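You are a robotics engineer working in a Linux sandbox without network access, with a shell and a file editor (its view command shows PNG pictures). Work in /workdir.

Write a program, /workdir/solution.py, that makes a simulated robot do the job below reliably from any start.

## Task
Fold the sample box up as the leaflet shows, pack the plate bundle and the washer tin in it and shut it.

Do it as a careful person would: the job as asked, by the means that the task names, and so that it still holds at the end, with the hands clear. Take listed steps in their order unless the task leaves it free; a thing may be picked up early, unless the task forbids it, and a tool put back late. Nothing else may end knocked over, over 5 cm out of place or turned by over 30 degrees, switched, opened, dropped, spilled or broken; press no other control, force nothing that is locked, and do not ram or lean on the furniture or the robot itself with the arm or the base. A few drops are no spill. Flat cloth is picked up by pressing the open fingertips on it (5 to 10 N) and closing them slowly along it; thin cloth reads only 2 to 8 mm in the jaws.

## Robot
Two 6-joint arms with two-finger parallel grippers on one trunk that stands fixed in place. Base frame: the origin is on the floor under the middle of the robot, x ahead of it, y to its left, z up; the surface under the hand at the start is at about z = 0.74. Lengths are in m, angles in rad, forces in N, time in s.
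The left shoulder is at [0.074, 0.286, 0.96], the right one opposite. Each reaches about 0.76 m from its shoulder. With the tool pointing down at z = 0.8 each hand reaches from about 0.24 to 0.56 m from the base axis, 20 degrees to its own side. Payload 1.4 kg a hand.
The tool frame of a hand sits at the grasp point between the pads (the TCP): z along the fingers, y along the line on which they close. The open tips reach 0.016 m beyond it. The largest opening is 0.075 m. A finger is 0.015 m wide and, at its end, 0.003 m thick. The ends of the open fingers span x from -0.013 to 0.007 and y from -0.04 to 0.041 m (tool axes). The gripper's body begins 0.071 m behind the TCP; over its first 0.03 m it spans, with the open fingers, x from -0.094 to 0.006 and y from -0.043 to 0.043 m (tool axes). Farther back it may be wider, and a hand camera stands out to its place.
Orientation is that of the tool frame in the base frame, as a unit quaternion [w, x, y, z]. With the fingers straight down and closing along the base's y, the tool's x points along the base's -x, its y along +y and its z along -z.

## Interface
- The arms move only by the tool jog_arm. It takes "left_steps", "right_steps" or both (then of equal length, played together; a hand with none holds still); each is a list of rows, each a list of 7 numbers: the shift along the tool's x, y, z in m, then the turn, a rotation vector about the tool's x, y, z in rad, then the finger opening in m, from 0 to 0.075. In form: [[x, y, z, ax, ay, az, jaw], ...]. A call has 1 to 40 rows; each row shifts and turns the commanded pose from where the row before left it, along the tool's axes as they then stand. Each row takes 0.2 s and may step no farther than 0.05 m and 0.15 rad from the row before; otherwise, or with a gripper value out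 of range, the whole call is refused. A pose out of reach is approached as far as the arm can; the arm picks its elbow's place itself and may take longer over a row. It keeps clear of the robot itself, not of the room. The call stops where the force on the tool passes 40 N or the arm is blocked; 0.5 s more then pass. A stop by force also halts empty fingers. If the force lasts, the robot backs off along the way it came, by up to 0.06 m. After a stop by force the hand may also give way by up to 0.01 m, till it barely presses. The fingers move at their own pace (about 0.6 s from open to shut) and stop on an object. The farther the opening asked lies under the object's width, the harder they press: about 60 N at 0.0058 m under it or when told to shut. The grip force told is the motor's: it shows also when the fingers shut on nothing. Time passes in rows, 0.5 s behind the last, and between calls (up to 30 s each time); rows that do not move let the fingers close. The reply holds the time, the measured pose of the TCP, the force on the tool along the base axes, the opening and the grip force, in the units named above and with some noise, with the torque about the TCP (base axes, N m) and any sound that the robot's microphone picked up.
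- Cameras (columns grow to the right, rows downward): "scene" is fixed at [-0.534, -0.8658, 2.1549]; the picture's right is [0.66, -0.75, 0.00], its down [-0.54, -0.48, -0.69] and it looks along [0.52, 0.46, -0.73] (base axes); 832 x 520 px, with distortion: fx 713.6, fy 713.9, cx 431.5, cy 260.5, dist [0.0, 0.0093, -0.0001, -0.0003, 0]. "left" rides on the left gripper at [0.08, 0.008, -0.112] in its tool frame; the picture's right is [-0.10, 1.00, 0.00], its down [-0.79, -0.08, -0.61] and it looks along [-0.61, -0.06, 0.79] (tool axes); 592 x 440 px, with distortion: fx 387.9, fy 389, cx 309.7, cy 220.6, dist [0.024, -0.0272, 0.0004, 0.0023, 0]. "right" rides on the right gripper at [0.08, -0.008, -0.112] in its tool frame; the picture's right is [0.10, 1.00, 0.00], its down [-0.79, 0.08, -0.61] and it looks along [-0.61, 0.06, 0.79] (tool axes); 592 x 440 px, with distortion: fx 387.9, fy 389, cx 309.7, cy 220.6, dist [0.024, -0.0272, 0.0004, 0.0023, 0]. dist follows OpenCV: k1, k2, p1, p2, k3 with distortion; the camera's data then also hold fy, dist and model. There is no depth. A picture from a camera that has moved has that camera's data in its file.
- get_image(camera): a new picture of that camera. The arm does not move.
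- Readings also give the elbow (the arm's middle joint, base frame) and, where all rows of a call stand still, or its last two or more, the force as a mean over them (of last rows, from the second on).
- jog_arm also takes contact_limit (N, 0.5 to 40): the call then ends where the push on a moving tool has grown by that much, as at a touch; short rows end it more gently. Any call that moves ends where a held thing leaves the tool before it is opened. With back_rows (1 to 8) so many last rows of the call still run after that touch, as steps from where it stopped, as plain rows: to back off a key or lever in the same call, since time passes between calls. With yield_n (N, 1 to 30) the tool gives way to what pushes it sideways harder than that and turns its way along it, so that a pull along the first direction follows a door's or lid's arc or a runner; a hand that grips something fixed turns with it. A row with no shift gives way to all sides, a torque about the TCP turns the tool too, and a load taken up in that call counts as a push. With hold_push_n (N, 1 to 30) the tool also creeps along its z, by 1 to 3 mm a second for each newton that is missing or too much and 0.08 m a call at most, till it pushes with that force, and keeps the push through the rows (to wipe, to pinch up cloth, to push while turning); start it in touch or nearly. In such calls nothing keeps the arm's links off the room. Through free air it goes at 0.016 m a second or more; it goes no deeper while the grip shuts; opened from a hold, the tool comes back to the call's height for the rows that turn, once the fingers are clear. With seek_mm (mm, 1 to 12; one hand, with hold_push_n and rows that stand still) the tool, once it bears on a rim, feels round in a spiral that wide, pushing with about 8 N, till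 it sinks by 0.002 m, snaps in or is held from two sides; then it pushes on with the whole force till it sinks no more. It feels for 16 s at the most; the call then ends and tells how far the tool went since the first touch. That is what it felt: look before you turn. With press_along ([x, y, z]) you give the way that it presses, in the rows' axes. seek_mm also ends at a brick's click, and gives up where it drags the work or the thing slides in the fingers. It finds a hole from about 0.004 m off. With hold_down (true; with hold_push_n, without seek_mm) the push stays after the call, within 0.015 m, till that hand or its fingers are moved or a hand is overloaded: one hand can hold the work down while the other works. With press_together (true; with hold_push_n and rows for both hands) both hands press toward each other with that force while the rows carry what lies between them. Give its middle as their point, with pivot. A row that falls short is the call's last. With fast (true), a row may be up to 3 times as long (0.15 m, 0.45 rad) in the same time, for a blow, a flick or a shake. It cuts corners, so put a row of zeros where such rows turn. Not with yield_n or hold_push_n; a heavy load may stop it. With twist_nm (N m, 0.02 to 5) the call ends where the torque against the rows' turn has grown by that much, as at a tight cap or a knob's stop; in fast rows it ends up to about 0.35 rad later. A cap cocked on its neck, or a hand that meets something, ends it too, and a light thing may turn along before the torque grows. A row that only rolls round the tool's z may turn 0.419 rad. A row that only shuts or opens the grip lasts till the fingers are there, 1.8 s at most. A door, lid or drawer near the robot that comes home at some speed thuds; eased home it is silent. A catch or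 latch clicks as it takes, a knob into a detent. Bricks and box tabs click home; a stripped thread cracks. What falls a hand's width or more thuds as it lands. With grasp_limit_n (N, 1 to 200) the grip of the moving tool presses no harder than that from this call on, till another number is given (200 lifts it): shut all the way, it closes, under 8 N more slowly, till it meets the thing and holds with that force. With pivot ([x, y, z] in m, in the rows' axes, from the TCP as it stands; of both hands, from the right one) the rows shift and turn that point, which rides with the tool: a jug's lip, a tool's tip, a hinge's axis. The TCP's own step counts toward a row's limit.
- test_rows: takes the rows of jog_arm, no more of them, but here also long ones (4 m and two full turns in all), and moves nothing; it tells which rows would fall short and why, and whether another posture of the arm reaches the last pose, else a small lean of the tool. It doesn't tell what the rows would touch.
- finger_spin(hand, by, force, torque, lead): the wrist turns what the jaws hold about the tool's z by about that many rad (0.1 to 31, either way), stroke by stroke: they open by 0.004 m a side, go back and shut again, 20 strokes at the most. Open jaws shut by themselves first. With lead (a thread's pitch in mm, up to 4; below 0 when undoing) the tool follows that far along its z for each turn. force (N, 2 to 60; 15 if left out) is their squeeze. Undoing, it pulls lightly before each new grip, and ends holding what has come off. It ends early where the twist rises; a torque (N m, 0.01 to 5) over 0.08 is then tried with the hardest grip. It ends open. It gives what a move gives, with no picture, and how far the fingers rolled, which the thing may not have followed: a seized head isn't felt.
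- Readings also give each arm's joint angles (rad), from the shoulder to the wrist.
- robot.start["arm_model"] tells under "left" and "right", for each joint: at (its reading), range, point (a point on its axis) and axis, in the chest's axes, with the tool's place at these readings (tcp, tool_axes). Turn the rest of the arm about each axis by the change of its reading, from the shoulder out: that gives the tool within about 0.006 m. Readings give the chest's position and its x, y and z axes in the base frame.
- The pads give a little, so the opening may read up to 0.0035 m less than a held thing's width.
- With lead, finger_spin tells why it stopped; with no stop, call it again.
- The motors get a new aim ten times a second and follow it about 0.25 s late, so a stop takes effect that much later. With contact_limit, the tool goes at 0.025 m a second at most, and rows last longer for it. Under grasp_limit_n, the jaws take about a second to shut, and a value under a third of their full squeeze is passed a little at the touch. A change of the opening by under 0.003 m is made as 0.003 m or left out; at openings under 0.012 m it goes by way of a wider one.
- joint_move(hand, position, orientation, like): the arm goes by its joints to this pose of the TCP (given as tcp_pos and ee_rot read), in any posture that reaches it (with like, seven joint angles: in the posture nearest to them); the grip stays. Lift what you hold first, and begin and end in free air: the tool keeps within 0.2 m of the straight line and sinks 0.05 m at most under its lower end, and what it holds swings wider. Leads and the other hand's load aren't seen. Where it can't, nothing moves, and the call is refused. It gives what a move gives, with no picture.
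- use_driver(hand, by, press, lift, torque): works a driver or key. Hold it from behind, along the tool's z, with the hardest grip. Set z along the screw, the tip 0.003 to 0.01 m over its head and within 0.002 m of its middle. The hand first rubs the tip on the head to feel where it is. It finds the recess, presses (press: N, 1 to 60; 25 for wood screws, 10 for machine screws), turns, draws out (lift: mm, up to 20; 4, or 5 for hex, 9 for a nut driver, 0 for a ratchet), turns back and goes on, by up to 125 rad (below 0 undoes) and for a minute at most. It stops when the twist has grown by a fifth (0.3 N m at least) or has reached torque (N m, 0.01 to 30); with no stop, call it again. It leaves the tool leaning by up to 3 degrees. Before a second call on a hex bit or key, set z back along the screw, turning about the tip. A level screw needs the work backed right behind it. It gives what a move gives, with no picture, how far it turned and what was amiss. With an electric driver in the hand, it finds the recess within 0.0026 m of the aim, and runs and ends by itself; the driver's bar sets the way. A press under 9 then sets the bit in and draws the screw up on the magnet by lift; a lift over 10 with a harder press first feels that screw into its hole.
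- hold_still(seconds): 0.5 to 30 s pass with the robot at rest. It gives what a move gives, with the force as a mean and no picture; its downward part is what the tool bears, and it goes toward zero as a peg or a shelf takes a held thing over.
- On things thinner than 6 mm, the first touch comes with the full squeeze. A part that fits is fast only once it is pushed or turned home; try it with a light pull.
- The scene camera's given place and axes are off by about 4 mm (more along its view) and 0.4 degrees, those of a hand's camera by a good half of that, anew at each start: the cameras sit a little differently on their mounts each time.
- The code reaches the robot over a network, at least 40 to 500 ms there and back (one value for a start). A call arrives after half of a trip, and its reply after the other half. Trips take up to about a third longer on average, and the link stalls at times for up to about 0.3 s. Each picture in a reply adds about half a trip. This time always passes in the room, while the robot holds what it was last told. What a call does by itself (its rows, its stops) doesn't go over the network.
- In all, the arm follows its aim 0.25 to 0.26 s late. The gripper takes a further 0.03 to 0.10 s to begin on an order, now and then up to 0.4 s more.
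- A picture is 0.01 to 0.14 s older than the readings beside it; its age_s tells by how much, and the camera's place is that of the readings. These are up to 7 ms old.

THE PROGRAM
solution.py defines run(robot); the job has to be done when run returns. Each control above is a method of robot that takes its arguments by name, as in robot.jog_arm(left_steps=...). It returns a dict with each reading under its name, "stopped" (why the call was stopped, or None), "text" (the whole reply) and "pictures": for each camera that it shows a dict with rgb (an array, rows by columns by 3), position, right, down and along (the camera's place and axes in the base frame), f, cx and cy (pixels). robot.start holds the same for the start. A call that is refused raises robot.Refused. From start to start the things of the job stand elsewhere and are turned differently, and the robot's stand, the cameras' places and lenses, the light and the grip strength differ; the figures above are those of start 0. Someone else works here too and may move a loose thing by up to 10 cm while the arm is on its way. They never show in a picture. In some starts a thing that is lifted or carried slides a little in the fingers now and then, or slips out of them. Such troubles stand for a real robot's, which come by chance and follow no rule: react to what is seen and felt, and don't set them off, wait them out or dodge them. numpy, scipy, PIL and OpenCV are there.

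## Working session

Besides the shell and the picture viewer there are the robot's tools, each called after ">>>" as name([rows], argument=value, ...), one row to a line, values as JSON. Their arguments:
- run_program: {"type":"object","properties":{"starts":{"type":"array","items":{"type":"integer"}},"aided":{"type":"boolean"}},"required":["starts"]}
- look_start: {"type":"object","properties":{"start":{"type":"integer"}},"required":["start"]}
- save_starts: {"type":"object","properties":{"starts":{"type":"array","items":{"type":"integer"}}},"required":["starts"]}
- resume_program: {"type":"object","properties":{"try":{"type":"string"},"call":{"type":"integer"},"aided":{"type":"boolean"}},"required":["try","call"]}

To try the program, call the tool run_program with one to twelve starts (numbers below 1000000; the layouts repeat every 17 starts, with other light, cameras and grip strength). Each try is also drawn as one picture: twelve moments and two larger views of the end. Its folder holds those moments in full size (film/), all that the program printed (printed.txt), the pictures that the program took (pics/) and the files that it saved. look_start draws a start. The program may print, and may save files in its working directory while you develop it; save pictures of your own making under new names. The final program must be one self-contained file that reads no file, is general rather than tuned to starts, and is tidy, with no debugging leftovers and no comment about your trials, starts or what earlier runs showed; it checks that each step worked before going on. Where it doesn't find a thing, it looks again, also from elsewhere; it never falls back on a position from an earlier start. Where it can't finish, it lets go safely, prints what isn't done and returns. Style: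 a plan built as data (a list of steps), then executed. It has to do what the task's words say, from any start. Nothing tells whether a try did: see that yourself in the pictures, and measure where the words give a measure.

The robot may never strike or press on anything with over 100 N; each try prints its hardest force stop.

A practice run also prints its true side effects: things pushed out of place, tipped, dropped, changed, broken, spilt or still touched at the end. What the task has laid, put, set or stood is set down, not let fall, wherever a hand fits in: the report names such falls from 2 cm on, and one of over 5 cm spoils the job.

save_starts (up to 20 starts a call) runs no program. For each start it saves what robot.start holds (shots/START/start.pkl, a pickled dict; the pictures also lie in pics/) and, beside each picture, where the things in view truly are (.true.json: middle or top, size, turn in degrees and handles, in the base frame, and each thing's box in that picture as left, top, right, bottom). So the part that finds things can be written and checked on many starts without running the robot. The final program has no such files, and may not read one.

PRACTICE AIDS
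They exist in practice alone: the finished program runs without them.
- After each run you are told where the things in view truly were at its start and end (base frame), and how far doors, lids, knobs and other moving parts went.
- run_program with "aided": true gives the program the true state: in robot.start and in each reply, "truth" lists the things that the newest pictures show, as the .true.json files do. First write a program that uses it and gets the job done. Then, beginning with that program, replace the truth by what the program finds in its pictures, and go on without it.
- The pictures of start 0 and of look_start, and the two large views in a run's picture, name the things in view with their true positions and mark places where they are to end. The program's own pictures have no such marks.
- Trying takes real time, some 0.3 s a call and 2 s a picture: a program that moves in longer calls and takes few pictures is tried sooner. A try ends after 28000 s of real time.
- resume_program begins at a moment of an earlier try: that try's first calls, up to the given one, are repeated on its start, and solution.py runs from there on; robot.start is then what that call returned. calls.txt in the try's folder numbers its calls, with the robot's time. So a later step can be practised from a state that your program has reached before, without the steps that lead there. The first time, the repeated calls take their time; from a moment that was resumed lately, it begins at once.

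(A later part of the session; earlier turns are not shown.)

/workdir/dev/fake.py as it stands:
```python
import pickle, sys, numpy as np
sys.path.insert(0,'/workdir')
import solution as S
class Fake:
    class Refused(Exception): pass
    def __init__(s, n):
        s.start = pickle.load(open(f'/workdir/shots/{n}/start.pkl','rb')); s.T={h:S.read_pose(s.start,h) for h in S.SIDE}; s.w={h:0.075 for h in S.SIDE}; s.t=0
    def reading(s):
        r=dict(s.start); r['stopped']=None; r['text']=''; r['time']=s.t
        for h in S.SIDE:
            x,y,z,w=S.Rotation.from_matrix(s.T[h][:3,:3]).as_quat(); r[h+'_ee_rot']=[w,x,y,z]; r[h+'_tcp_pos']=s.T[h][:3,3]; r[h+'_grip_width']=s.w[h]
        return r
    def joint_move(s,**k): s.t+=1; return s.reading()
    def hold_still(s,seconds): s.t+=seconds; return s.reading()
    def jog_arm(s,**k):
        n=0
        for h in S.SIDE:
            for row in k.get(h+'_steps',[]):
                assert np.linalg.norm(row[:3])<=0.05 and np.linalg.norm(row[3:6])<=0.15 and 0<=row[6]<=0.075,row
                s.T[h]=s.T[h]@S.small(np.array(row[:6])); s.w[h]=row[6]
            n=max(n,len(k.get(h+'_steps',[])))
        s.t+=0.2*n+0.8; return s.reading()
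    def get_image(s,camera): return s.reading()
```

```bash
cd /workdir && cat src/10_job.py
```

```text
# ---------------------------------------------------------------- the work

EASY = 12
ROOM_INSIDE = np.array([[-0.07, -0.062], [0.07, 0.076]])


def wrapped(angle, period=2 * np.pi):
    return (angle + period / 2) % period - period / 2


class Job:
    """Does the steps of a plan, and checks each in the pictures."""

    def __init__(self, robot):
        self.belief, self.room = Belief(robot.start), Room()
        self.rig = Rig(robot, self.belief)
        self.planner = Planner(self.rig, self.room)
        self.eyes = Eyes(self.rig, self.planner)
        self.station = self.zone = self.doubts = self.way_back = None
        self.packed, self.attempt = set(), 0

    # ---- strokes

    def pairs(self, roles, strokes):
        """Options for Planner.best_of: the hand at the box's 'front' or 'lid' end does each (stroke, the other hand's)."""
        front = 'left' if self.belief.sense > 0 else 'right'
        hands = [front if role == 'front' else OTHER[front] for role in roles]
        return [dict(zip((hand, OTHER[hand]), pair)) for hand in hands for pair in strokes]

    def follow(self, stances, ways):
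        """Leads the hands through {hand: keys} in step, staying where the first hand's keys say so."""
        (first, keys), rise = next(iter(ways.items())), 0.0
        stops = [number for number, key in enumerate(keys[:-1], 1) if key.then] + [len(keys)]
        for start, stop in zip([0] + stops, stops):
            self.rig.move({h: [shifted(self.planner.aim(stances[h], key), rise * Z) for key in way[start:stop]] for h, way in ways.items()})
            if keys[stop - 1].then == FEEL:
                rise = np.clip(self.rig.miss(first)[2], -0.004, 0.004)
            elif keys[stop - 1].then:
                self.rig.wait(keys[stop - 1].then)

    def take_places(self, strokes, stances):
        aims = {h: self.planner.aim(stances[h], stroke.keys[0]) for h, stroke in strokes.items()}
        self.planner.travel({**aims, **{h: PARK[h] for h in SIDE if h not in aims}})

    def prepare(self, options, may_slide=True):
        """Brings the hands to the start of the best option, after sliding the box to where one is easy if none is."""
        cost, strokes, stances = self.planner.best_of(options, self.belief.box())
        place = self.better_place(options, cost) if cost > EASY and may_slide else None
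        if place is not None:
            self.slide(place)
            cost, strokes, stances = self.planner.best_of(options, self.belief.box())
        if strokes is None:
            raise Failure('the hands find no room for it')
        self.take_places(strokes, stances)
        for hand in strokes:
            self.eyes.glance(hand)
        return strokes, stances

    def perform(self, strokes, stances):
        """One hand may hold the box first and let go last."""
        holds = {h: stroke for h, stroke in strokes.items() if stroke.leave}
        for hand, hold in holds.items():
            self.follow(stances, {hand: hold.keys})
        self.follow(stances, {h: stroke.keys for h, stroke in strokes.items() if h not in holds})
        for hand, hold in holds.items():
            self.follow(stances, {hand: hold.leave})

    def fold(self, options, expected):
        """Does the best of the options, after which some creases should have about these angles."""
        chosen = self.prepare(options)
        self.doubts = list(expected)
        self.perform(*chosen)
        self.belief.assume(expected, 0.15)

    # ---- where the box lies

    def outlines(self, places):
        """The box's outline at these places, as balls."""
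        points = apply(self.belief.box(places), box_outline(self.belief.shape)[EDGE_CUT][::2])
        return np.concatenate([points, 0 * points[..., :1]], -1)

    def crowding(self, places):
        """The cost of sliding the box to each of these places, for what it would come near on the way and there."""
        now = self.belief.x[:3]
        gaps = self.room.gap(self.outlines(now + np.linspace(0, 1, 6)[:, None, None] * (places - now)))
        return strain(gaps[1:].min(0) - min(0.005, gaps[0, 0] - 0.004), 0.004) + strain(gaps[-1], 0.03)

    def survey(self):
        """Finds everything, and chooses the station: the place where both hands get at all sides of the box."""
        self.eyes.survey()
        now, sense = self.belief.x[:3], self.belief.sense
        ideal = np.array([np.clip(self.room.edge + 0.125, 0.405, 0.43), 0.09 * sense, now[2] - wrapped(now[2], np.pi)])
        changes = grid(np.arange(-0.09, 0.031, 0.005), np.arange(-0.05, 0.051, 0.01), np.arange(-2, 3) * 0.08)
        cost = changes ** 2 @ [2500, 1500, 60] + self.crowding(ideal + changes)
        cost += 1.5 * ramp(self.room.item_gap(self.outlines(ideal + changes)), 0.05, 0.04)
        self.station = (ideal + changes)[cost.argmin()]
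        way = [self.room.from_blank(self.belief.box(place)) for place in np.linspace(now, self.station, 9)]
        self.zone = np.minimum(np.min(way, 0) - 0.012, way[-1] - 0.038)

    def better_place(self, options, cost):
        """A place near the station where one of the options is easier than this; None if there is none."""
        changes = grid((0, 0.015, -0.015, 0.03, -0.03), (0, 0.04, -0.04), (0, 0.2, -0.2))
        places = self.station + changes[np.argsort(changes ** 2 @ [2500, 400, 25], kind='stable')]
        loose = self.room.item_gap(self.outlines(places), self.packed)
        best = min(cost, IMPOSSIBLE) - 4, None
        for place in places[(self.crowding(places) < IMPOSSIBLE) & (loose > 0.01)][:20]:
            best = min(best, (self.planner.best_of(options, self.belief.box(place))[0], place), key=lambda b: b[0])
            if best[0] < EASY / 2:
                break
        return best[1]

    def distance_to(self, place):
        """How far the box's ends are from where they would be at a place."""
        ends = np.array([[0, -0.1, 0], [0, 0.22, 0]])
        return np.linalg.norm(apply(self.belief.box(place), ends) - apply(self.belief.box(), ends), axis=1).max()

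    def slide(self, place):
        """Slides the box to a place, a piece at a time."""
        for _ in range(6):
            far, shape = self.distance_to(place), self.belief.shape
            if far < 0.008:
                return
            goal = self.belief.x[:3] + (place - self.belief.x[:3]) / np.ceil(far / 0.085)
            move = inv(self.belief.box()) @ self.belief.box(goal)
            if shape['inner wall'] > 80:
                options = self.pairs(('front', 'lid'), [(towing(shape, move, 'front wall'),)])
            else:
                options = self.pairs(('front',), [(dragging(move, (x, -0.05)), dragging(move, (x, y))) for y in (0.22, 0.17) for x in (0, -0.055, 0.055)])
            chosen = self.prepare(options, may_slide=False)
            self.doubts = []
            self.perform(*chosen)
            self.belief.place(goal, 0.006, 0.025)
            self.take_stock()

    def bring_to_station(self):
        self.slide(self.station)

    # ---- folding

    def holds(self, spots, shape, force=22):
        return [holding(spot, list(PANELS)[panel_at(np.array(spot))], shape, force) for spot in spots]

    def pry(self, name, edge):
        strokes = [prying(self.belief.shape, name, edge, along, 44 + 4 * self.attempt) for along in (0, -0.03)]
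        self.fold(self.pairs(('front', 'lid'), strokes), {name: 14})

    def hoist(self, name, grips, end):
        strokes = [hoisting(self.belief.shape, name, *grip, angle) for angle in np.arange(end + 3 * self.attempt, 33, -4) for grip in grips]
        self.fold(self.pairs(('front', 'lid'), strokes), {name: 16})

    def sweep(self, name, role, along, end, press, spots):
        shape = self.belief.shape
        stroke = sweeping(shape, name, along, end, press, 8)
        self.fold(self.pairs((role,), [(stroke, hold) for hold in self.holds(spots, {**shape, name: end})]),
                  {name: 0.58 * end, **{ear: shape[ear] for ear in carried_by([name])[1:]}})

    def tuck(self, ear, holders):
        shape, options = self.belief.shape, []
        for span in ((13, 115), (35, 115), (13, 85), (60, 115), (13, 62), (90, 115)):
            for role, spots in holders.items():
                options += self.pairs((role,), [(tucking(shape, ear, span), hold) for hold in self.holds(spots, shape, 12)])
        self.fold(options, {PANELS[ear].parent: shape[PANELS[ear].parent] - 4, ear: 85})

    def roll(self):
        """Rolls the front wall over the ears, while the other hand sets first one side upright and then the other."""
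        shape = self.belief.shape
        strokes, stances = self.prepare(self.pairs(('front',), [(rolling(shape, way), pinching(shape, 'far side', 0.045, 10)) for way in (1, -1)]))
        (hand, stroke), (other, hold) = strokes.items()
        self.doubts, pause = ['wall top', 'far side', 'near side'], stroke.keys[ROLL_PAUSE - 1]
        self.follow(stances, {other: hold.keys})
        self.follow(stances, {hand: stroke.keys[:ROLL_PAUSE]})
        if self.rig.miss(hand) @ unit(self.rig.aim[hand].force) > 0.008:
            raise Failure('the wall has slipped off the finger')
        self.belief.assume({name: pause.shape[name] for name in FRONT})
        rest = Stroke(stroke.keys[ROLL_PAUSE - 1:], stances[hand][None], np.zeros(1), tuple(PANELS))
        holds = [pinching(self.belief.shape, 'near side', along, 12) for along in (0.045, 0.06)]
        _, second, second_stances = self.planner.best_of([{hand: rest, other: hold} for hold in holds], self.belief.box())
        if second:
            self.follow(stances, {other: hold.leave})
            hold, stances = second[other], second_stances
            self.planner.travel({other: self.planner.aim(stances[other], hold.keys[0])})
            self.follow(stances, {other: hold.keys})
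        self.follow(stances, {hand: stroke.keys[ROLL_PAUSE:-2]})
        self.squeeze_wall(hand, self.planner.aim(stances[hand], stroke.keys[-2]))
        self.follow(stances, {hand: stroke.keys[-2:]})
        self.follow(stances, {other: hold.leave})
        if self.rig.clicks:
            self.doubts = []
            self.belief.assume({name: 89 for name in FRONT + ('near side', 'far side', 'near front ear', 'far front ear')}, 0.02)

    def squeeze_wall(self, hand, astride):
        """Squeezes the inner wall in. The fingers then hold it lightly, while the heel of the hand presses its tabs home."""
        rig = self.rig
        if rig.grip(hand, 0.0, 8, grasp_limit_n=200) < WALL + 0.004:
            rig.grip(hand, 0.0, 6, grasp_limit_n=9)
            press = shifted(astride, (TABLE + 0.056 - apply(astride.pose, HEEL)[2]) * Z)._replace(jaw=0.0, force=-25 * Z, at=HEEL, step=0.005)
            rig.move({hand: [press] * 3})
        rig.grip(hand, 0.02, 5, grasp_limit_n=200)

    def latch(self):
        self.fold(self.pairs(('front',), [(latching(self.belief.shape),)]), {name: 90 for name in FRONT})

    def lid_holds(self, angle):
        shape = self.belief.shape
        return [pinching(shape, 'front wall', along, 8, lid_at(shape, angle)) for along in (-0.03, 0.03, -0.055, 0.055)]

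    def lift_lid(self):
        strokes = [raising(self.belief.shape, wing) for wing in ('near wing', 'far wing')]
        self.fold(self.pairs(('lid',), [(stroke, hold) for stroke in strokes for hold in self.lid_holds(50)]), {'back wall': 20, 'lid': 0})

    def tip_lid(self):
        stroke = tipping(self.belief.shape)
        self.fold(self.pairs(('lid',), [(stroke, hold) for hold in self.lid_holds(112)]), {'back wall': 50, 'lid': 8})

    def shut(self):
        self.fold(self.pairs(('lid',), [shutting(self.belief.shape)]), {'back wall': 89, 'lid': 92})
        self.belief.assume({'flap': 87, 'near wing': 92, 'far wing': 92}, 0.03)

    # ---- the things to pack

    def beside_box(self, place):
        """A place on the table in the box's frame."""
        T = inv(self.belief.box()) @ on_table(place)
        return np.array([T[0, 3], T[1, 3], np.arctan2(T[1, 0], T[0, 0])])

    def gripping(self, hand, name):
        return abs(self.rig.opening(hand) - ITEMS[name].across + 0.001) < 0.006

    def pick_up(self, name, goals, height):
        """Takes an item in such a way that it can be set down at one of the goals; gives the stances and the keys left."""
        self.eyes.find_item(name)
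        start, round_one = self.beside_box(self.room.items[name]), len(ITEMS[name].turns) == 1
        strokes = [(carrying(name, start, goal, turn, height),) for goal in goals
                   for turn in sorted((0, 0.8, -0.8, 1.6, -1.6) if round_one else wrapped(goal[2] - start[2] + np.array([0, np.pi])), key=abs)]
        _, strokes, stances = self.planner.best_of(self.pairs(('lid', 'front'), strokes), self.belief.box())
        if strokes is None:
            raise Failure('no hand gets at the ' + name)
        self.take_places(strokes, stances)
        (hand, stroke), = strokes.items()
        seen = self.eyes.spot(name, [self.eyes.sight(hand)], self.room.items[name])
        change = self.beside_box(self.room.items[name]) - start
        turn = 0.0 if round_one else wrapped(change[2], np.pi)
        if not seen or np.linalg.norm(change[:2]) > 0.025 or abs(turn) > 0.3:
            raise Failure('the %s is not where it was' % name)
        keys = [key._replace(point=key.point + change * [1, 1, 0], tilt=key.tilt + turn * Z) for key in stroke.keys[:4]]
        self.follow(stances, {hand: keys[:3]})
        self.rig.grip(hand, 0.0, 8, grasp_limit_n=60)
        if not self.gripping(hand, name):
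            raise Failure('the fingers missed the ' + name)
        self.rig.carrying, self.way_back = hand, (name, [self.planner.aim(stances[hand], key) for key in keys])
        del self.room.items[name]
        self.follow(stances, {hand: keys[3:]})
        return stances, stroke.keys[4:]

    def carry(self, name, goals, height):
        stances, keys = self.pick_up(name, goals, height)
        hand = self.rig.carrying
        self.planner.travel({hand: self.planner.aim(stances[hand], keys[0])})
        if height:
            self.eyes.glance(hand)
        if not self.gripping(hand, name):
            raise Failure('the %s has slipped out' % name)
        self.follow(stances, {hand: keys[:3]})
        self.rig.carrying = None
        self.rig.grip(hand, keys[3].jaw, 5, grasp_limit_n=200)
        self.follow(stances, {hand: keys[3:]})
        self.room.items[name] = np.r_[apply(self.belief.box(), keys[3].point)[:2], 0]
        self.eyes.find_item(name)

    def in_the_way(self, name):
        if name not in self.room.items:
            return 1
        return -self.room.lookup(self.zone, *self.room.item_outline(name)[:, :2].T).min()

    def clear_away(self, name):
        """Moves an item to the nearest free spot out of the blank's way."""
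        room, (x, y) = self.room, Room.POINTS[:, :2].T
        if name not in room.items:
            return self.eyes.find_item(name)
        size = np.hypot(ITEMS[name].length, ITEMS[name].across) / 2
        reach = np.min([np.linalg.norm((Room.POINTS - shoulder(hand))[:, :2], axis=1) for hand in SIDE], 0)
        free = (room.lookup(self.zone, x, y) > size + 0.012) & (x > room.edge + size + 0.02) & (np.abs(reach - 0.38) < 0.14)
        balls = np.c_[Room.POINTS, np.full(len(x), size)][:, None]
        free &= (room.gap(balls) > 0.025) & (room.item_gap(balls, (name,)) > 0.03)
        spots = Room.POINTS[free, :2]
        spots = spots[np.argsort(np.linalg.norm(spots - room.items[name][:2], axis=1))][:200:40]
        self.carry(name, [self.beside_box(np.r_[spot, room.items[name][2]]) for spot in spots], 0.0)

    def pack(self, name):
        self.doubts = []
        self.carry(name, [np.array(ITEMS[name].berth)], CARD)
        self.take_stock()
        points = apply(inv(self.belief.box()), self.room.item_outline(name))[:, :2]
        if (points > ROOM_INSIDE[0]).all() and (points < ROOM_INSIDE[1]).all():
            self.packed.add(name)

    # ---- carrying a plan out

    def take_stock(self):
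        """Looks at the box if it was touched since the last look."""
        if self.doubts is not None and self.station is not None:
            self.eyes.look(self.doubts)
        self.doubts = None

    def put_back(self):
        """Sets a carried item down where it was taken."""
        hand, (name, aims) = self.rig.carrying, self.way_back
        if self.gripping(hand, name):
            with suppress(Failure):
                self.planner.travel({hand: aims[3]})
                self.rig.move({hand: [aims[2]._replace(jaw=0.0, force=aims[3].force)]})
            with suppress(Failure):
                down = apply(self.rig.aim[hand].pose, END)[2] - TABLE
                self.rig.move({hand: [shifted(self.rig.aim[hand]._replace(force=NONE, step=0.005), -down * Z)]})
        self.rig.carrying = None

    def withdraw(self):
        """Lets go, and draws the fingers back along their length."""
        rig = self.rig
        rig.settle()
        if rig.carrying:
            self.put_back()
        for hand in SIDE:
            with suppress(Failure):
                if rig.reading[hand + '_finger_force'] > 3:
                    rig.grip(hand, min(rig.opening(hand) + 0.025, 0.075), grasp_limit_n=200)
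                for _ in range(4):
                    aim = rig.aim[hand]
                    if apply(aim.pose, END)[2] < TABLE + 0.08 or self.planner.work_gap(self.planner.resting(hand), self.belief.box()) < 0.025:
                        rig.move({hand: [shifted(aim._replace(step=0.012), 0.03 * unit(0.5 * Z - aim.pose[:3, 2]))]})
        self.doubts = self.doubts or []

    def achieve(self, step, plan):
        """Tries a step till the pictures show it done; the longer that takes, the more of its slack is granted."""
        for attempt in range(step.tries + 1):
            try:
                self.take_stock()
                if step.shortfall(self) <= step.slack * ramp(attempt, 1, 3):
                    return True
                if attempt < step.tries:
                    for need in plan:
                        if need.title in step.needs and need.shortfall(self) > need.slack:
                            self.achieve(need, plan)
                    self.attempt = min(attempt, 2)
                    step.action(self, *step.arguments)
            except Failure as failure:
                print('%s: %s' % (step.title, failure))
                self.withdraw()
        return False


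# ---------------------------------------------------------------- the plan

Step = namedtuple('Step', 'title action arguments shortfall slack needs tries', defaults=(0, (), 5))
Step.__doc__ = """What a Job is to do; by how much it is not yet done, and how much of that will do if need be;
and the earlier steps that have to hold still."""


def short_of(degrees, *creases):
    return lambda job: degrees - sum(job.belief.shape[name] for name in creases)


def make_plan():
    plan = [Step('find the blank', Job.survey, (), lambda job: job.station is None, tries=2)]
    plan += [Step('move the %s aside' % name, Job.clear_away, (name,), lambda job, name=name: job.in_the_way(name), 0.02) for name in ITEMS]
    plan += [Step('slide the blank into reach', Job.bring_to_station, (), lambda job: job.distance_to(job.station) - 0.01, 0.02)]

    on_base = ((0.02, 0.06), (-0.02, 0.06), (0, 0.11))
    across = [('far side', handle, (holder, 0.021)) for handle, holder in ((-0.03, 0.03), (-0.03, 0), (0.03, -0.03))]
    plan += [Step('crack the far side', Job.pry, ('far side', 'near side'), short_of(9, 'far side'), 3),
             Step('stand the far side up', Job.sweep, ('far side', 'front', -0.03, 140, 20, on_base), short_of(72, 'far side'), 8, ('crack the far side',)),
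             Step('crack the near side', Job.hoist, ('near side', across, 46), short_of(9, 'near side'), 3, ('stand the far side up',)),
             Step('stand the near side up', Job.sweep, ('near side', 'front', -0.03, 140, 20, on_base), short_of(72, 'near side'), 8, ('crack the near side',))]

    for end, holders in (('back', {'front': ((0, 0.26),), 'lid': ((0, -0.11),)}), ('front', {'front': ((0, 0.11),)})):
        for side in ('far', 'near'):
            ear = '%s %s ear' % (side, end)
            plan += [Step('turn the %s in' % ear, Job.tuck, (ear, holders), short_of(68, ear), 10, ('stand the %s side up' % side,))]

    by_a_side = [(side, 0.045, (0, 0.032)) for side in ('near side', 'far side')]
    plan += [Step('crack the front wall', Job.hoist, ('front wall', by_a_side, 42), short_of(8, *FRONT), 3),
             Step('roll the front wall over', Job.roll, (), short_of(250, *FRONT), 0,
                  ('turn the far front ear in', 'turn the near front ear in', 'crack the front wall')),
             Step('press its tabs home', Job.latch, (), lambda job: 2 - job.rig.clicks, 0, ('roll the front wall over',))]

    for wing, side, along, spots in (('far wing', 'near side', 0.02, ((0.02, 0.16), (0.04, 0.16), (0, 0.11))),
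                                     ('near wing', 'far side', 0, ((-0.02, 0.17), (-0.04, 0.16), (0, 0.11)))):
        plan += [Step('crack the ' + wing, Job.hoist, (wing, [(side, 0.035, (y, 0.021)) for y in (-0.02, 0.01)], 46), short_of(8, wing), 3),
                 Step('fold the ' + wing, Job.sweep, (wing, 'lid', along, 168, 0, spots), short_of(91, wing), 4, ('crack the ' + wing,))]
    plan += [Step('crack the flap', Job.hoist, ('flap', [(side, 0.035, (0, 0.021)) for side in ('near side', 'far side')], 38), short_of(8, 'flap'), 3),
             Step('fold the flap', Job.sweep, ('flap', 'lid', -0.035, 102, 0, ((0, 0.11), (0, 0.16))), short_of(52, 'flap'), 10, ('crack the flap',)),
             Step('crack the back wall', Job.lift_lid, (), short_of(12, 'back wall', 'lid'), 4),
             Step('stand the back wall up', Job.tip_lid, (), short_of(38, 'back wall'), 10, ('crack the back wall',))]

    plan += [Step('pack the ' + name, Job.pack, (name,), lambda job, name=name: name not in job.packed, tries=6) for name in ITEMS]
    return plan + [Step('shut the lid', Job.shut, (), short_of(176, 'back wall', 'lid'), 2)]


def execute(job, plan):
    """Does the steps in turn; gives those that are not done."""
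    for number, step in enumerate(plan):
        if not job.achieve(step, plan):
            return plan[number:]
    return []


def run(robot):
    job = Job(robot)
    left_undone = execute(job, make_plan())
    with suppress(Failure):
        job.planner.travel(PARK)
    print('Not done: ' + '; '.join(step.title for step in left_undone) if left_undone else 'The box is folded, packed and shut.')
```

```bash
cd /workdir && cat dev/wrap.py dev/full.py dev/mk.sh dev/dry.py dev/lg.sh dev/lg.py dev/x.py dev/rep.py
```

```text
# ================================================================ development wrapper
import pickle, time, os, traceback
np.set_printoptions(precision=1, suppress=True, linewidth=220)
import builtins
def print(*a, **k):
    with open('log.txt', 'a') as f: builtins.print(*a, **k, file=f)
if os.environ.get('OFFLINE'): print = builtins.print
class Counter:
    def __init__(s, r, n=0): s.r, s.n, s.start, s.Refused, s.truth, s.t, s.fresh, s.when = r, n, r.start, r.Refused, {}, 0, {}, {}
    def __getattr__(s, k):
        f = getattr(s.r, k)
        def g(**kw):
            s.n += 1
            try: r = f(**kw)
            except s.Refused as e: print('  !! #%d refused' % s.n, k, str(e)[:150]); raise
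            s.t = r.get('time', s.t)
            if r.get('stopped'): print('  !! #%d' % s.n, r['stopped'][:100])
            for l in r['text'].split('\n'):
                if any(w in l.lower() for w in ('sound', 'click', 'thud', 'hear', 'crack', 'out of reach')): print('  ** #%d' % s.n, l[:120])
            if k == 'get_image': s.fresh = things(r); s.truth.update(s.fresh); s.when.update({n: s.n for n in s.fresh})
            return r
        return g
def things(r):
    t = r.get('truth') or []
    return {x['name']: x for x in (t['things'] if isinstance(t, dict) else t)}
def tname(n, sense):
    if n == 'base': return 'sample box'
    a, b = ('right', 'left') if sense > 0 else ('left', 'right')
    return 'sample box ' + n.replace('wing', 'lid wing').replace('flap', 'lid flap').replace('near', a).replace('far', b)
def ab(n): return ''.join(w[0] for w in n.split()) if ' ' in n else n
def truth_angles(t, sense): return {n: t[tname(n, sense)]['now'] for n in CREASES if tname(n, sense) in t}
def truth_place(belief, t, angles):
    P = panel_poses(angles); A = []; W = []
    for n, p in PANELS.items():
        if tname(n, belief.sense) in t:
            x = t[tname(n, belief.sense)]
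            A.append((apply(P[p.parent], p.hinge)[:2] if p.parent else np.zeros(2)) * [belief.sense, 1]); W.append(x.get('pivot', x['centre'])[:2])
    if len(A) < 3: return None
    A = np.array(A) @ [1, 1j]; W = np.array(W) @ [1, 1j]
    r = ((W - W.mean()) * (A - A.mean()).conj()).sum(); r /= abs(r); c = W.mean() - r * A.mean()
    return np.array([c.real, c.imag, belief.x[2] + (np.angle(r) - belief.x[2] + np.pi) % (2 * np.pi) - np.pi])
SIGHTS = []
_sight = Eyes.sight
def sight_logged(self, hand):
    before = pickle.dumps(self.belief.__dict__); s = _sight(self, hand); s.n = self.rig.robot.n; s.truth = dict(self.rig.robot.fresh)
    pickle.dump(dict(belief=before, hand=hand, n=s.n, white=self.white[hand], jaw=self.rig.opening(hand), other=self.planner.resting(OTHER[hand]), truth=s.truth,
                     items=dict(self.room.items), picture={k: v for k, v in s.picture.items() if k != 'rgb'}), open('sight%04d.pkl' % s.n, 'wb'))
    return s
Eyes.sight = sight_logged
_register = Eyes.register
def register_logged(self, sight, *a, **k):
    b = self.belief; tip = apply(inv(b.lens(sight.hand)), END); V = sight.view(); t0 = time.process_time()
    fit = _register(self, sight, *a, **k)
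    d = (apply(inv(sight.view()), tip) - apply(inv(V), tip)) * 1000
    print('    fit #%d %s' % (sight.n, sight.hand[0]), '%d/%d' % (fit.found.sum(), fit.shown.sum()) if fit else 'NONE', d, '%.1fs' % (time.process_time() - t0))
    return fit
Eyes.register = register_logged
_best = Planner.best_of
def best_logged(self, options, box):
    t0 = time.process_time(); r = _best(self, options, box)
    print('    plan cost %.1f' % r[0], 'option', [o is r[1] for o in options].index(True) if r[1] else None, 'of', len(options), {h[0]: (R[:, 2].round(2).tolist(), R[:, 0].round(2).tolist()) for h, R in (r[2] or {}).items()} if r[1] else '', 'at', box[:2, 3] * 1000, '%.1fs' % (time.process_time() - t0))
    return r
Planner.best_of = best_logged
_move = Rig.move
def move_logged(self, ways, **k):
    _move(self, ways, **k); B = inv(self.belief.box())
    for h in ways:
        a = self.aim[h]
        print('      #%d %s' % (self.robot.n, h[0]), 'aim', apply(B @ a.pose, a.at) * 1000, 'miss', B[:3, :3] @ self.miss(h) * 1000, 'F', B[:3, :3] @ self.reading[h + '_contact_force'], 'w%.1f' % (self.opening(h) * 1000))
Rig.move = move_logged
_grip = Rig.grip
def grip_logged(self, hand, jaw, *a, **k):
    w = _grip(self, hand, jaw, *a, **k); print('      #%d %s grip %.0f -> %.1f' % (self.robot.n, hand[0], jaw * 1000, w * 1000)); return w
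Rig.grip = grip_logged
_stock = Job.take_stock
def stock_logged(self):
    d = self.doubts is not None and self.station is not None
    try: _stock(self)
    finally:
        if d: report(self.rig, self.room)
Job.take_stock = stock_logged
_spot = Eyes.spot
def spot_logged(self, name, sights, near=None):
    r = _spot(self, name, sights, near); t = self.rig.robot.truth.get(name)
    print('    spot #%d' % self.rig.robot.n, name, self.room.items[name] * [1000, 1000, 57.3] if r else None, t and (t['centre'], t['yaw'], t.get('tilt'))); return r
Eyes.spot = spot_logged
RIG = ('jaw', 'sent', 'q', 'lag', 'aim', 'carrying', 'clicks')
def save_state(job, title):
    rig = job.rig
    d = dict(title=title, n=rig.robot.n, belief=vars(job.belief), room=vars(job.room), white=job.eyes.white, truth=rig.robot.truth,
             rig={k: getattr(rig, k) for k in RIG if k != 'aim'}, aim={h: tuple(a) for h, a in rig.aim.items()},
             job={k: v for k, v in vars(job).items() if k not in ('belief', 'room', 'rig', 'planner', 'eyes', 'way_back')})
    if not os.environ.get('OFFLINE'): pickle.dump(d, open('state%04d.pkl' % rig.robot.n, 'wb'))
def START_PICTURES(path):
    import glob; out = {}
    for f in sorted(glob.glob('/workdir/runs/*_start%s/sight0*.pkl' % path.split('_start')[1].split('/')[0]))[-40:]:
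        d = pickle.load(open(f, 'rb')); out[d['hand']] = dict(d['picture'], rgb=np.zeros((440, 592, 3), np.uint8))
    return out
def load_state(robot, path):
    d = pickle.load(open(path, 'rb')); robot.n = d['n']; robot.truth = d['truth']
    job = Job.__new__(Job); job.belief = Belief.__new__(Belief); vars(job.belief).update(d['belief']); job.room = Room(); vars(job.room).update(d['room'])
    rig = job.rig = Rig.__new__(Rig); rig.robot, rig.belief, rig.reading = robot, job.belief, robot.start; rig.clicks = 0; vars(rig).update(d['rig']); rig.aim = {h: Aim(*a) for h, a in d['aim'].items()}
    job.planner = Planner(rig, job.room); robot.start.setdefault('pictures', {}); robot.start['pictures'] = {**START_PICTURES(path), **robot.start['pictures']}; job.eyes = Eyes(rig, job.planner); job.eyes.white = d['white']; job.way_back = None; vars(job).update(d['job'])
    return job, d['title']
class Enough(Exception): pass
def logged_plan(stop=None):
    def wrap(step):
        def action(job, *a):
            save_state(job, step.title)
            if step.title == stop: raise Enough
            print('=== #%d %.0fs' % (job.rig.robot.n, job.rig.robot.t), step.title, 'attempt', job.attempt); step.action(job, *a)
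            if step.action is Job.survey: report(job.rig, job.room); print('edge %.3f station' % job.room.edge, job.station * [1000, 1000, 57.3]); save_map(job.room)
        return step._replace(action=action)
    return [wrap(s) for s in make_plan()]
def dev_run(robot, stop=None, resume=None, tries=None):
    robot = Counter(robot); plan = logged_plan(stop); first = 0
    if tries: plan = [s._replace(tries=tries) for s in plan]
    if resume:
        job, title = load_state(robot, resume); first = [s.title for s in plan].index(title)
    else: job = Job(robot)
    undone = None
    try:
        for step in plan[first:]:
            if step.title == stop: job.take_stock(); save_state(job, stop); break
            if not job.achieve(step, plan): undone = step.title; break
        with suppress(Failure): job.planner.travel(PARK)
    except Enough: pass
    except Exception: print(traceback.format_exc()); undone = 'CRASH'
    print('END', undone, '%.0fs' % robot.t); builtins.print('END', undone)
WATCH = []
def peek(rig, hands, label=''):
    t = {}
    for c in list(hands) + ['scene']:
        t.update(things(rig.robot.get_image(camera=c))); A = truth_angles(t, rig.belief.sense)
        if all(n in A for n in WATCH): break
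    print('        ~#%d' % rig.robot.n, label, ' '.join('%s %s' % (ab(n), '%.0f' % A[n] if n in A else '?') for n in WATCH), 'tilt', t.get('sample box', {}).get('tilt'))
def watch(*names, hands=None):
    WATCH[:] = names
    def move(self, ways, **k):
        for aims in zip(*ways.values()):
            move_logged(self, {h: [a] for h, a in zip(ways, aims)}, **k); peek(self, ways)
    def grip(self, hand, *a, **k):
        w = grip_logged(self, hand, *a, **k); peek(self, [hand]); return w
    Rig.move = lambda self, ways, **k: (move if hands is None or set(ways) & set(hands) else move_logged)(self, ways, **k); Rig.grip = grip
def report(rig, room, label=''):
    b = rig.belief; t = rig.robot.truth; A = truth_angles(t, b.sense); S = b.shape; p = truth_place(b, rig.robot.fresh, {**S, **A}); old = {n: rig.robot.n - rig.robot.when.get(tname(n, b.sense), 0) > 3 for n in CREASES}
    print('  #%d %.0fs cpu%.0f' % (rig.robot.n, rig.robot.t, time.process_time()), label, 'box', b.x[:3] * [1000, 1000, 57.3], 'err', None if p is None else (b.x[:3] - p) * [1000, 1000, 57.3], 'tilt', t.get('sample box', {}).get('tilt'))
    print('     ', ' '.join('%s %.0f%s' % (ab(n), S[n], '(%.0f%s)' % (A[n], '~' if old[n] else '!!' * int(abs(A[n] - S[n]) > 6)) if n in A else '') for n in CREASES if max(abs(S[n]), abs(A.get(n, 0))) > 2))
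def report_items(rig, room):
    t = rig.robot.truth
    for n in ITEMS: print('     ', n, room.items[n] * [1000, 1000, 57.3] if n in room.items else None, n in t and (t[n]['centre'], t[n]['yaw'], t[n].get('tilt')))
def save_map(room, name='map.png'):
    cv2.imwrite(name, np.dstack([(room.low == 0) * 150, np.broadcast_to((room.XS < room.edge)[:, None], room.low.shape) * 100, (room.tall == 0) * 255]).astype(np.uint8)[::-1, ::-1])
def run(robot): dev_run(robot)
#!/bin/bash
cd /workdir; cat src/[01]*.py "$@" > solution.py; python3 -m py_compile solution.py && wc -l solution.py
import os; os.environ['OFFLINE']='1'; os.environ['OPENBLAS_NUM_THREADS']='1'
import sys, glob, time, builtins, numpy as np
from fake import *
LOG=[]
def quiet(*a,**k): LOG.append(' '.join(str(x) for x in a))
S.print=quiet
S.Rig.move=S._move; S.Job.take_stock=S._stock
def look(self, unsure=()):
    k=np.zeros(len(S.PANELS)); t=time.process_time(); self.watch(list(unsure),k); S.print('watch %.1fs'%(time.process_time()-t),' '.join('%s %.0f'%(S.ab(n),v) for n,v in zip(S.PANELS,k)))
S.Eyes.look=look; S.Eyes.sight=lambda s,h: None; S.Eyes.glance=lambda *a,**k: None; S.Eyes.spot=lambda *a,**k: True
def find_item(self,name):
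    near=self.room.items[name]; _find(self,name); self.room.items[name]=near
_find=S.Eyes.find_item; S.Eyes.find_item=find_item
S.Rig.miss=lambda *a: np.zeros(3)
S.Job.gripping=lambda *a: True
def grip(self,hand,jaw,*a,**k):
    S._grip(self,hand,jaw,*a,**k); self.clicks+=2*(k.get('grasp_limit_n')==9); return 0.009
S.Rig.grip=grip
_carry=S.Job.carry
def carry(self,name,goals,height):
    _carry(self,name,goals,height)
    if height: self.room.items[name][2]=self.belief.x[2]+np.pi/2
S.Job.carry=carry
def costs():
    c=[l.split()[2]+'/'+l.split()[4] for l in LOG if 'plan cost' in l]; return ' '.join(c if len(c)<5 else c[:2]+['..%d..'%len(c)]+c[-2:])
def start(path):
    n=int(path.split('start')[1].split('/')[0]); f=Fake(n%17); r=S.Counter(f); job,title=S.load_state(r,path)
    f.T=dict(job.rig.sent); f.w=dict(job.rig.jaw); job.rig.reading=f.reading(); return job,title
if __name__=='__main__':
  for run in sys.argv[1:]:
    job,title=start(sorted(glob.glob(f'/workdir/runs/{run}/state*.pkl'))[int(os.environ.get('STATE',1))]); plan=S.logged_plan(); out=[]
    if os.environ.get('STATION'): job.choose_station()
    for step in plan[[s.title for s in plan].index(title):]:
        LOG.clear(); t=time.process_time(); t0=job.rig.robot.t; ok=job.achieve(step._replace(tries=1),plan)
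        if LOG: out.append('%s%s[%s]%s'%(''.join(w[0] for w in step.title.split() if w!='the'),'' if ok else '!!!',costs(),' '.join(l for l in LOG if l.startswith(step.title))))
        if os.environ.get('V'): print('\n'.join(LOG)); print('cpu %.1f sim %.0f'%(time.process_time()-t,job.rig.robot.t-t0))
        if not ok and not os.environ.get('GO'): break
    print(run,job.station*[1000,1000,57.3],' '.join(out),'sim %.0f calls %d cpu %.0f'%(job.rig.robot.t,job.rig.robot.n,time.process_time()),flush=True)
#!/bin/bash
# compact log: joins peek lines to their move
awk '/^ *~#/{sub(/^ *~#[0-9]+ */,""); printf " | %s", $0; next} {printf "\n%s", $0}' /workdir/runs/$1/log.txt | grep -v 'plan cost 100' | sed -e 's/  */ /g' -e 's/\[ /[/g' -e 's/\. / /g' -e 's/\.\]/]/g' -e 's/ tilt 0//' | cut -c1-${W:-190}
import pickle,sys
exec(open('/workdir/dev/kin.py').read())
L=pickle.load(open(sys.argv[1]+'/log.pkl','rb'))
for c,r in L[int(sys.argv[2]):int(sys.argv[3])]:
    t=r.get('truth') or []
    s='%5.1f'%r['time']
    for h in SIDE:
        T=pose(quat_R(r[h+'_ee_rot']),r[h+'_tcp_pos'])
        s+=' %s %s %s'%(h[0],np.round((T@[0,0,.016,1])[:3]*1000,1),r[h+'_contact_force'])
    print(s,[(x['centre'],x['yaw']) for x in t if x['name']=='sample box'])
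def run(robot):
    robot = Counter(robot); self, _ = load_state(robot, '/workdir/runs/070_start3/state0205.pkl')
    shape = self.belief.shape
    strokes, stances = self.prepare(self.pairs(('front',), [(rolling(shape, way), pinching(shape, 'far side', 0.045, 10)) for way in (1, -1)]))
    (hand, stroke), (other, hold) = strokes.items(); WATCH[:] = FRONT + ('far side', 'near side')
    self.follow(stances, {other: hold.keys})
    self.follow(stances, {hand: stroke.keys[:ROLL_PAUSE]}); peek(self.rig, [hand])
    self.follow(stances, {other: hold.leave})
    self.belief.assume({name: stroke.keys[ROLL_PAUSE - 1].shape[name] for name in FRONT})
    rest = Stroke(stroke.keys[ROLL_PAUSE - 1:], stances[hand][None], np.zeros(1), tuple(PANELS))
    holds = [pinching(self.belief.shape, 'near side', along, 12) for along in (0.045, 0.06)]
    _, strokes, stances = self.planner.best_of([{hand: rest, other: hold} for hold in holds], self.belief.box())
    self.planner.travel({other: self.planner.aim(stances[other], strokes[other].keys[0])})
    self.follow(stances, {other: strokes[other].keys})
    self.follow(stances, {hand: stroke.keys[ROLL_PAUSE:-2]}); peek(self.rig, [hand]); save_state(self, 'x')
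    watch(*WATCH); rig = self.rig
    for n in (25, 40, 200): rig.grip(hand, 0.0, 8, grasp_limit_n=n)
    save_state(self, 'x')
    rig.grip(hand, 0.0, 6, grasp_limit_n=9)
    HEEL = np.array([-0.094, 0, -0.071]); a = rig.aim[hand]; B = inv(self.belief.box())
    T = pose(p=rig.miss(hand) * [1, 1, 0]) @ a.pose; T = pose(p=(TABLE + 0.058 - apply(T, HEEL)[2]) * Z) @ T
    for F in (3, 12, 25): rig.move({hand: [Aim(T, 0.0, -F * Z, HEEL, 0.005)]}); print('tips', apply(B @ rig.tool(hand), END) * 1000)
    rig.grip(hand, 0.02, 5, grasp_limit_n=200)
    rig.move({hand: [Aim(T, 0.02, NONE, HEEL)]})
    self.follow(stances, {hand: stroke.keys[-2:]})
    self.follow(stances, {other: strokes[other].leave}); save_state(self, 'x')
import os; os.environ['OFFLINE']='1'
import pickle, sys, glob, time, numpy as np, cv2
sys.path.insert(0,'/workdir')
import solution as S
def load(run, n, belief=None):
    d=pickle.load(open(f'/workdir/runs/{run}/sight{n:04d}.pkl','rb'))
    if belief is None: belief=S.Belief.__new__(S.Belief); belief.__dict__.update(pickle.loads(d['belief']))
    f=glob.glob(f'/workdir/runs/{run}/pics/{n:03d}_{d["hand"]}.png') or [sorted(glob.glob(f'/workdir/runs/{run}/pics/*_left.png')+glob.glob(f'/workdir/runs/{run}/pics/*_right.png'),key=lambda f:int(os.path.basename(f).split('_')[0]))[::-1][::-1][[k for k in numbers(run)].index(n)-len(numbers(run))]]
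    pic=dict(d['picture'],rgb=cv2.imread(f[0])[...,::-1].copy())
    s=S.Sight(belief,d['hand'],pic,d['white'],d['jaw'],d['other']); s.n=n; s.truth=d['truth']; s.d=d; return s
def numbers(run): return sorted(int(f[-8:-4]) for f in glob.glob(f'/workdir/runs/{run}/sight*.pkl'))
def overlay(s, fit=None, scale=1):
    im=s.picture['rgb'][...,::-1].copy(); im[~s.free]=im[~s.free]*0.6
    im=cv2.resize(im,None,fx=scale,fy=scale)
    e=S.box_edges(s,s.view() if fit is None else fit.view,s.belief.shape if fit is None else dict(zip(S.CREASES,np.degrees(fit.creases))))
    for i,p in enumerate(e.pixels):
        if e.shown[i]: cv2.circle(im,tuple(int(v) for v in (p+0.5)*scale),1,(255,0,0) if fit is None else (0,200,0) if fit.found[i] else (0,0,255),-1)
    cv2.putText(im,str(s.n),(4,16),0,0.6,(0,255,255),2); return im
def sheet(ims,cols,out='/workdir/v/m.png',w=None):
    if w: ims=[cv2.resize(i,(w,i.shape[0]*w//i.shape[1]),interpolation=cv2.INTER_AREA) for i in ims]
    ims=ims+[ims[0]*0]*(-len(ims)%cols); cv2.imwrite(out,np.vstack([np.hstack(ims[i:i+cols]) for i in range(0,len(ims),cols)]))
class Stub: pass
def eyes_for(belief):
    rig=Stub(); rig.belief=belief; rig.robot=Stub(); rig.robot.truth={}; rig.robot.n=0; rig.robot.t=0; room=S.Room(); pl=S.Planner(rig,room); return S.Eyes(rig,pl)
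```

```bash
cd /workdir && dev/mk.sh dev/wrap.py dev/full.py; cd dev; V=1 timeout 550 python3 dry.py 069_start5 | grep -v "plan cost\|grip" | cut -c1-200 | tail -50
```

```text
2181 solution.py
watch 0.2s base 1 fw 6 wt 0 iw 21 bw 9 lid 7 flap 34 ns 31 nw 7 nfe 14 nbe 13 fs 19 fw 26 ffe 8 fbe 15
cpu 3.0 sim 26
=== #95 289s turn the far front ear in attempt 0
watch 0.4s base 2 fw 1 wt 0 iw 13 bw 4 lid 4 flap 20 ns 29 nw 3 nfe 8 nbe 7 fs 30 fw 20 ffe 21 fbe 9
cpu 1.9 sim 31
=== #103 320s turn the near front ear in attempt 0
watch 0.2s base 8 fw 8 wt 0 iw 42 bw 13 lid 4 flap 10 ns 28 nw 5 nfe 10 nbe 13 fs 5 fw 34 ffe 4 fbe 10
cpu 1.8 sim 33
=== #111 353s crack the front wall attempt 0
watch 0.3s base 3 fw 10 wt 0 iw 24 bw 11 lid 9 flap 35 ns 39 nw 9 nfe 0 nbe 11 fs 10 fw 26 ffe 8 fbe 11
cpu 2.3 sim 33
=== #118 386s roll the front wall over attempt 0
watch 0.2s base 10 fw 6 wt 5 iw 2 bw 10 lid 7 flap 12 ns 31 nw 20 nfe 4 nbe 7 fs 30 fw 30 ffe 5 fbe 11
cpu 0.7 sim 48

cpu 0.0 sim 0
=== #133 434s crack the far wing attempt 0
watch 0.2s base 14 fw 19 wt 2 iw 0 bw 15 lid 3 flap 0 ns 30 nw 21 nfe 4 nbe 6 fs 14 fw 34 ffe 0 fbe 12
cpu 1.9 sim 30
=== #140 463s fold the far wing attempt 0
watch 0.2s base 2 fw 17 wt 2 iw 0 bw 7 lid 6 flap 31 ns 34 nw 8 nfe 4 nbe 9 fs 28 fw 29 ffe 2 fbe 12
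cpu 1.2 sim 42
=== #149 505s crack the near wing attempt 0
watch 0.2s base 13 fw 19 wt 1 iw 0 bw 10 lid 8 flap 47 ns 42 nw 26 nfe 4 nbe 9 fs 27 fw 18 ffe 2 fbe 0
cpu 0.7 sim 31
=== #156 536s fold the near wing attempt 0
watch 0.3s base 13 fw 19 wt 1 iw 0 bw 10 lid 39 flap 44 ns 42 nw 37 nfe 4 nbe 9 fs 27 fw 18 ffe 2 fbe 0
cpu 1.9 sim 34
=== #164 571s crack the flap attempt 0
watch 0.2s base 9 fw 15 wt 0 iw 0 bw 12 lid 39 flap 45 ns 31 nw 35 nfe 4 nbe 9 fs 21 fw 18 ffe 0 fbe 12
cpu 1.3 sim 32
=== #171 602s fold the flap attempt 0
watch 0.2s base 12 fw 10 wt 3 iw 0 bw 12 lid 22 flap 22 ns 15 nw 18 nfe 5 nbe 7 fs 36 fw 5 ffe 4 fbe 11
cpu 0.8 sim 30
=== #179 633s crack the back wall attempt 0
watch 0.2s base 11 fw 22 wt 6 iw 0 bw 14 lid 21 flap 28 ns 55 nw 18 nfe 7 nbe 11 fs 23 fw 17 ffe 0 fbe 13
cpu 0.6 sim 25
=== #186 658s stand the back wall up attempt 0
watch 0.3s base 3 fw 16 wt 5 iw 0 bw 14 lid 33 flap 11 ns 58 nw 22 nfe 3 nbe 8 fs 15 fw 17 ffe 0 fbe 9
cpu 0.8 sim 33
=== #194 691s pack the plate bundle attempt 0
watch 0.2s base 14 fw 19 wt 6 iw 0 bw 14 lid 10 flap 22 ns 57 nw 16 nfe 6 nbe 6 fs 8 fw 17 ffe 1 fbe 12
cpu 0.9 sim 45
=== #206 736s pack the washer tin attempt 0
watch 0.2s base 14 fw 19 wt 6 iw 0 bw 14 lid 10 flap 22 ns 57 nw 16 nfe 6 nbe 6 fs 8 fw 17 ffe 1 fbe 12
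cpu 0.7 sim 48
=== #218 784s shut the lid attempt 0
watch 0.2s base 8 fw 29 wt 4 iw 0 bw 14 lid 9 flap 0 ns 32 nw 0 nfe 6 nbe 4 fs 10 fw 0 ffe 5 fbe 1
cpu 0.9 sim 21
069_start5 [405. 110. 180.] mpba[0.0/0] mwta[0.0/0] sbir[0.0/0 0.0/0] cfs[0.3/2] sfsu[1.7/2] cns[0.1/0] snsu[0.4/0] tfbei[1.4/9] tnbei[1.2/0] tffei[0.6/2] tnfei[1.0/5] cfw[0.8/8] rfwo[0.4/0 0.1/0] cfw
```

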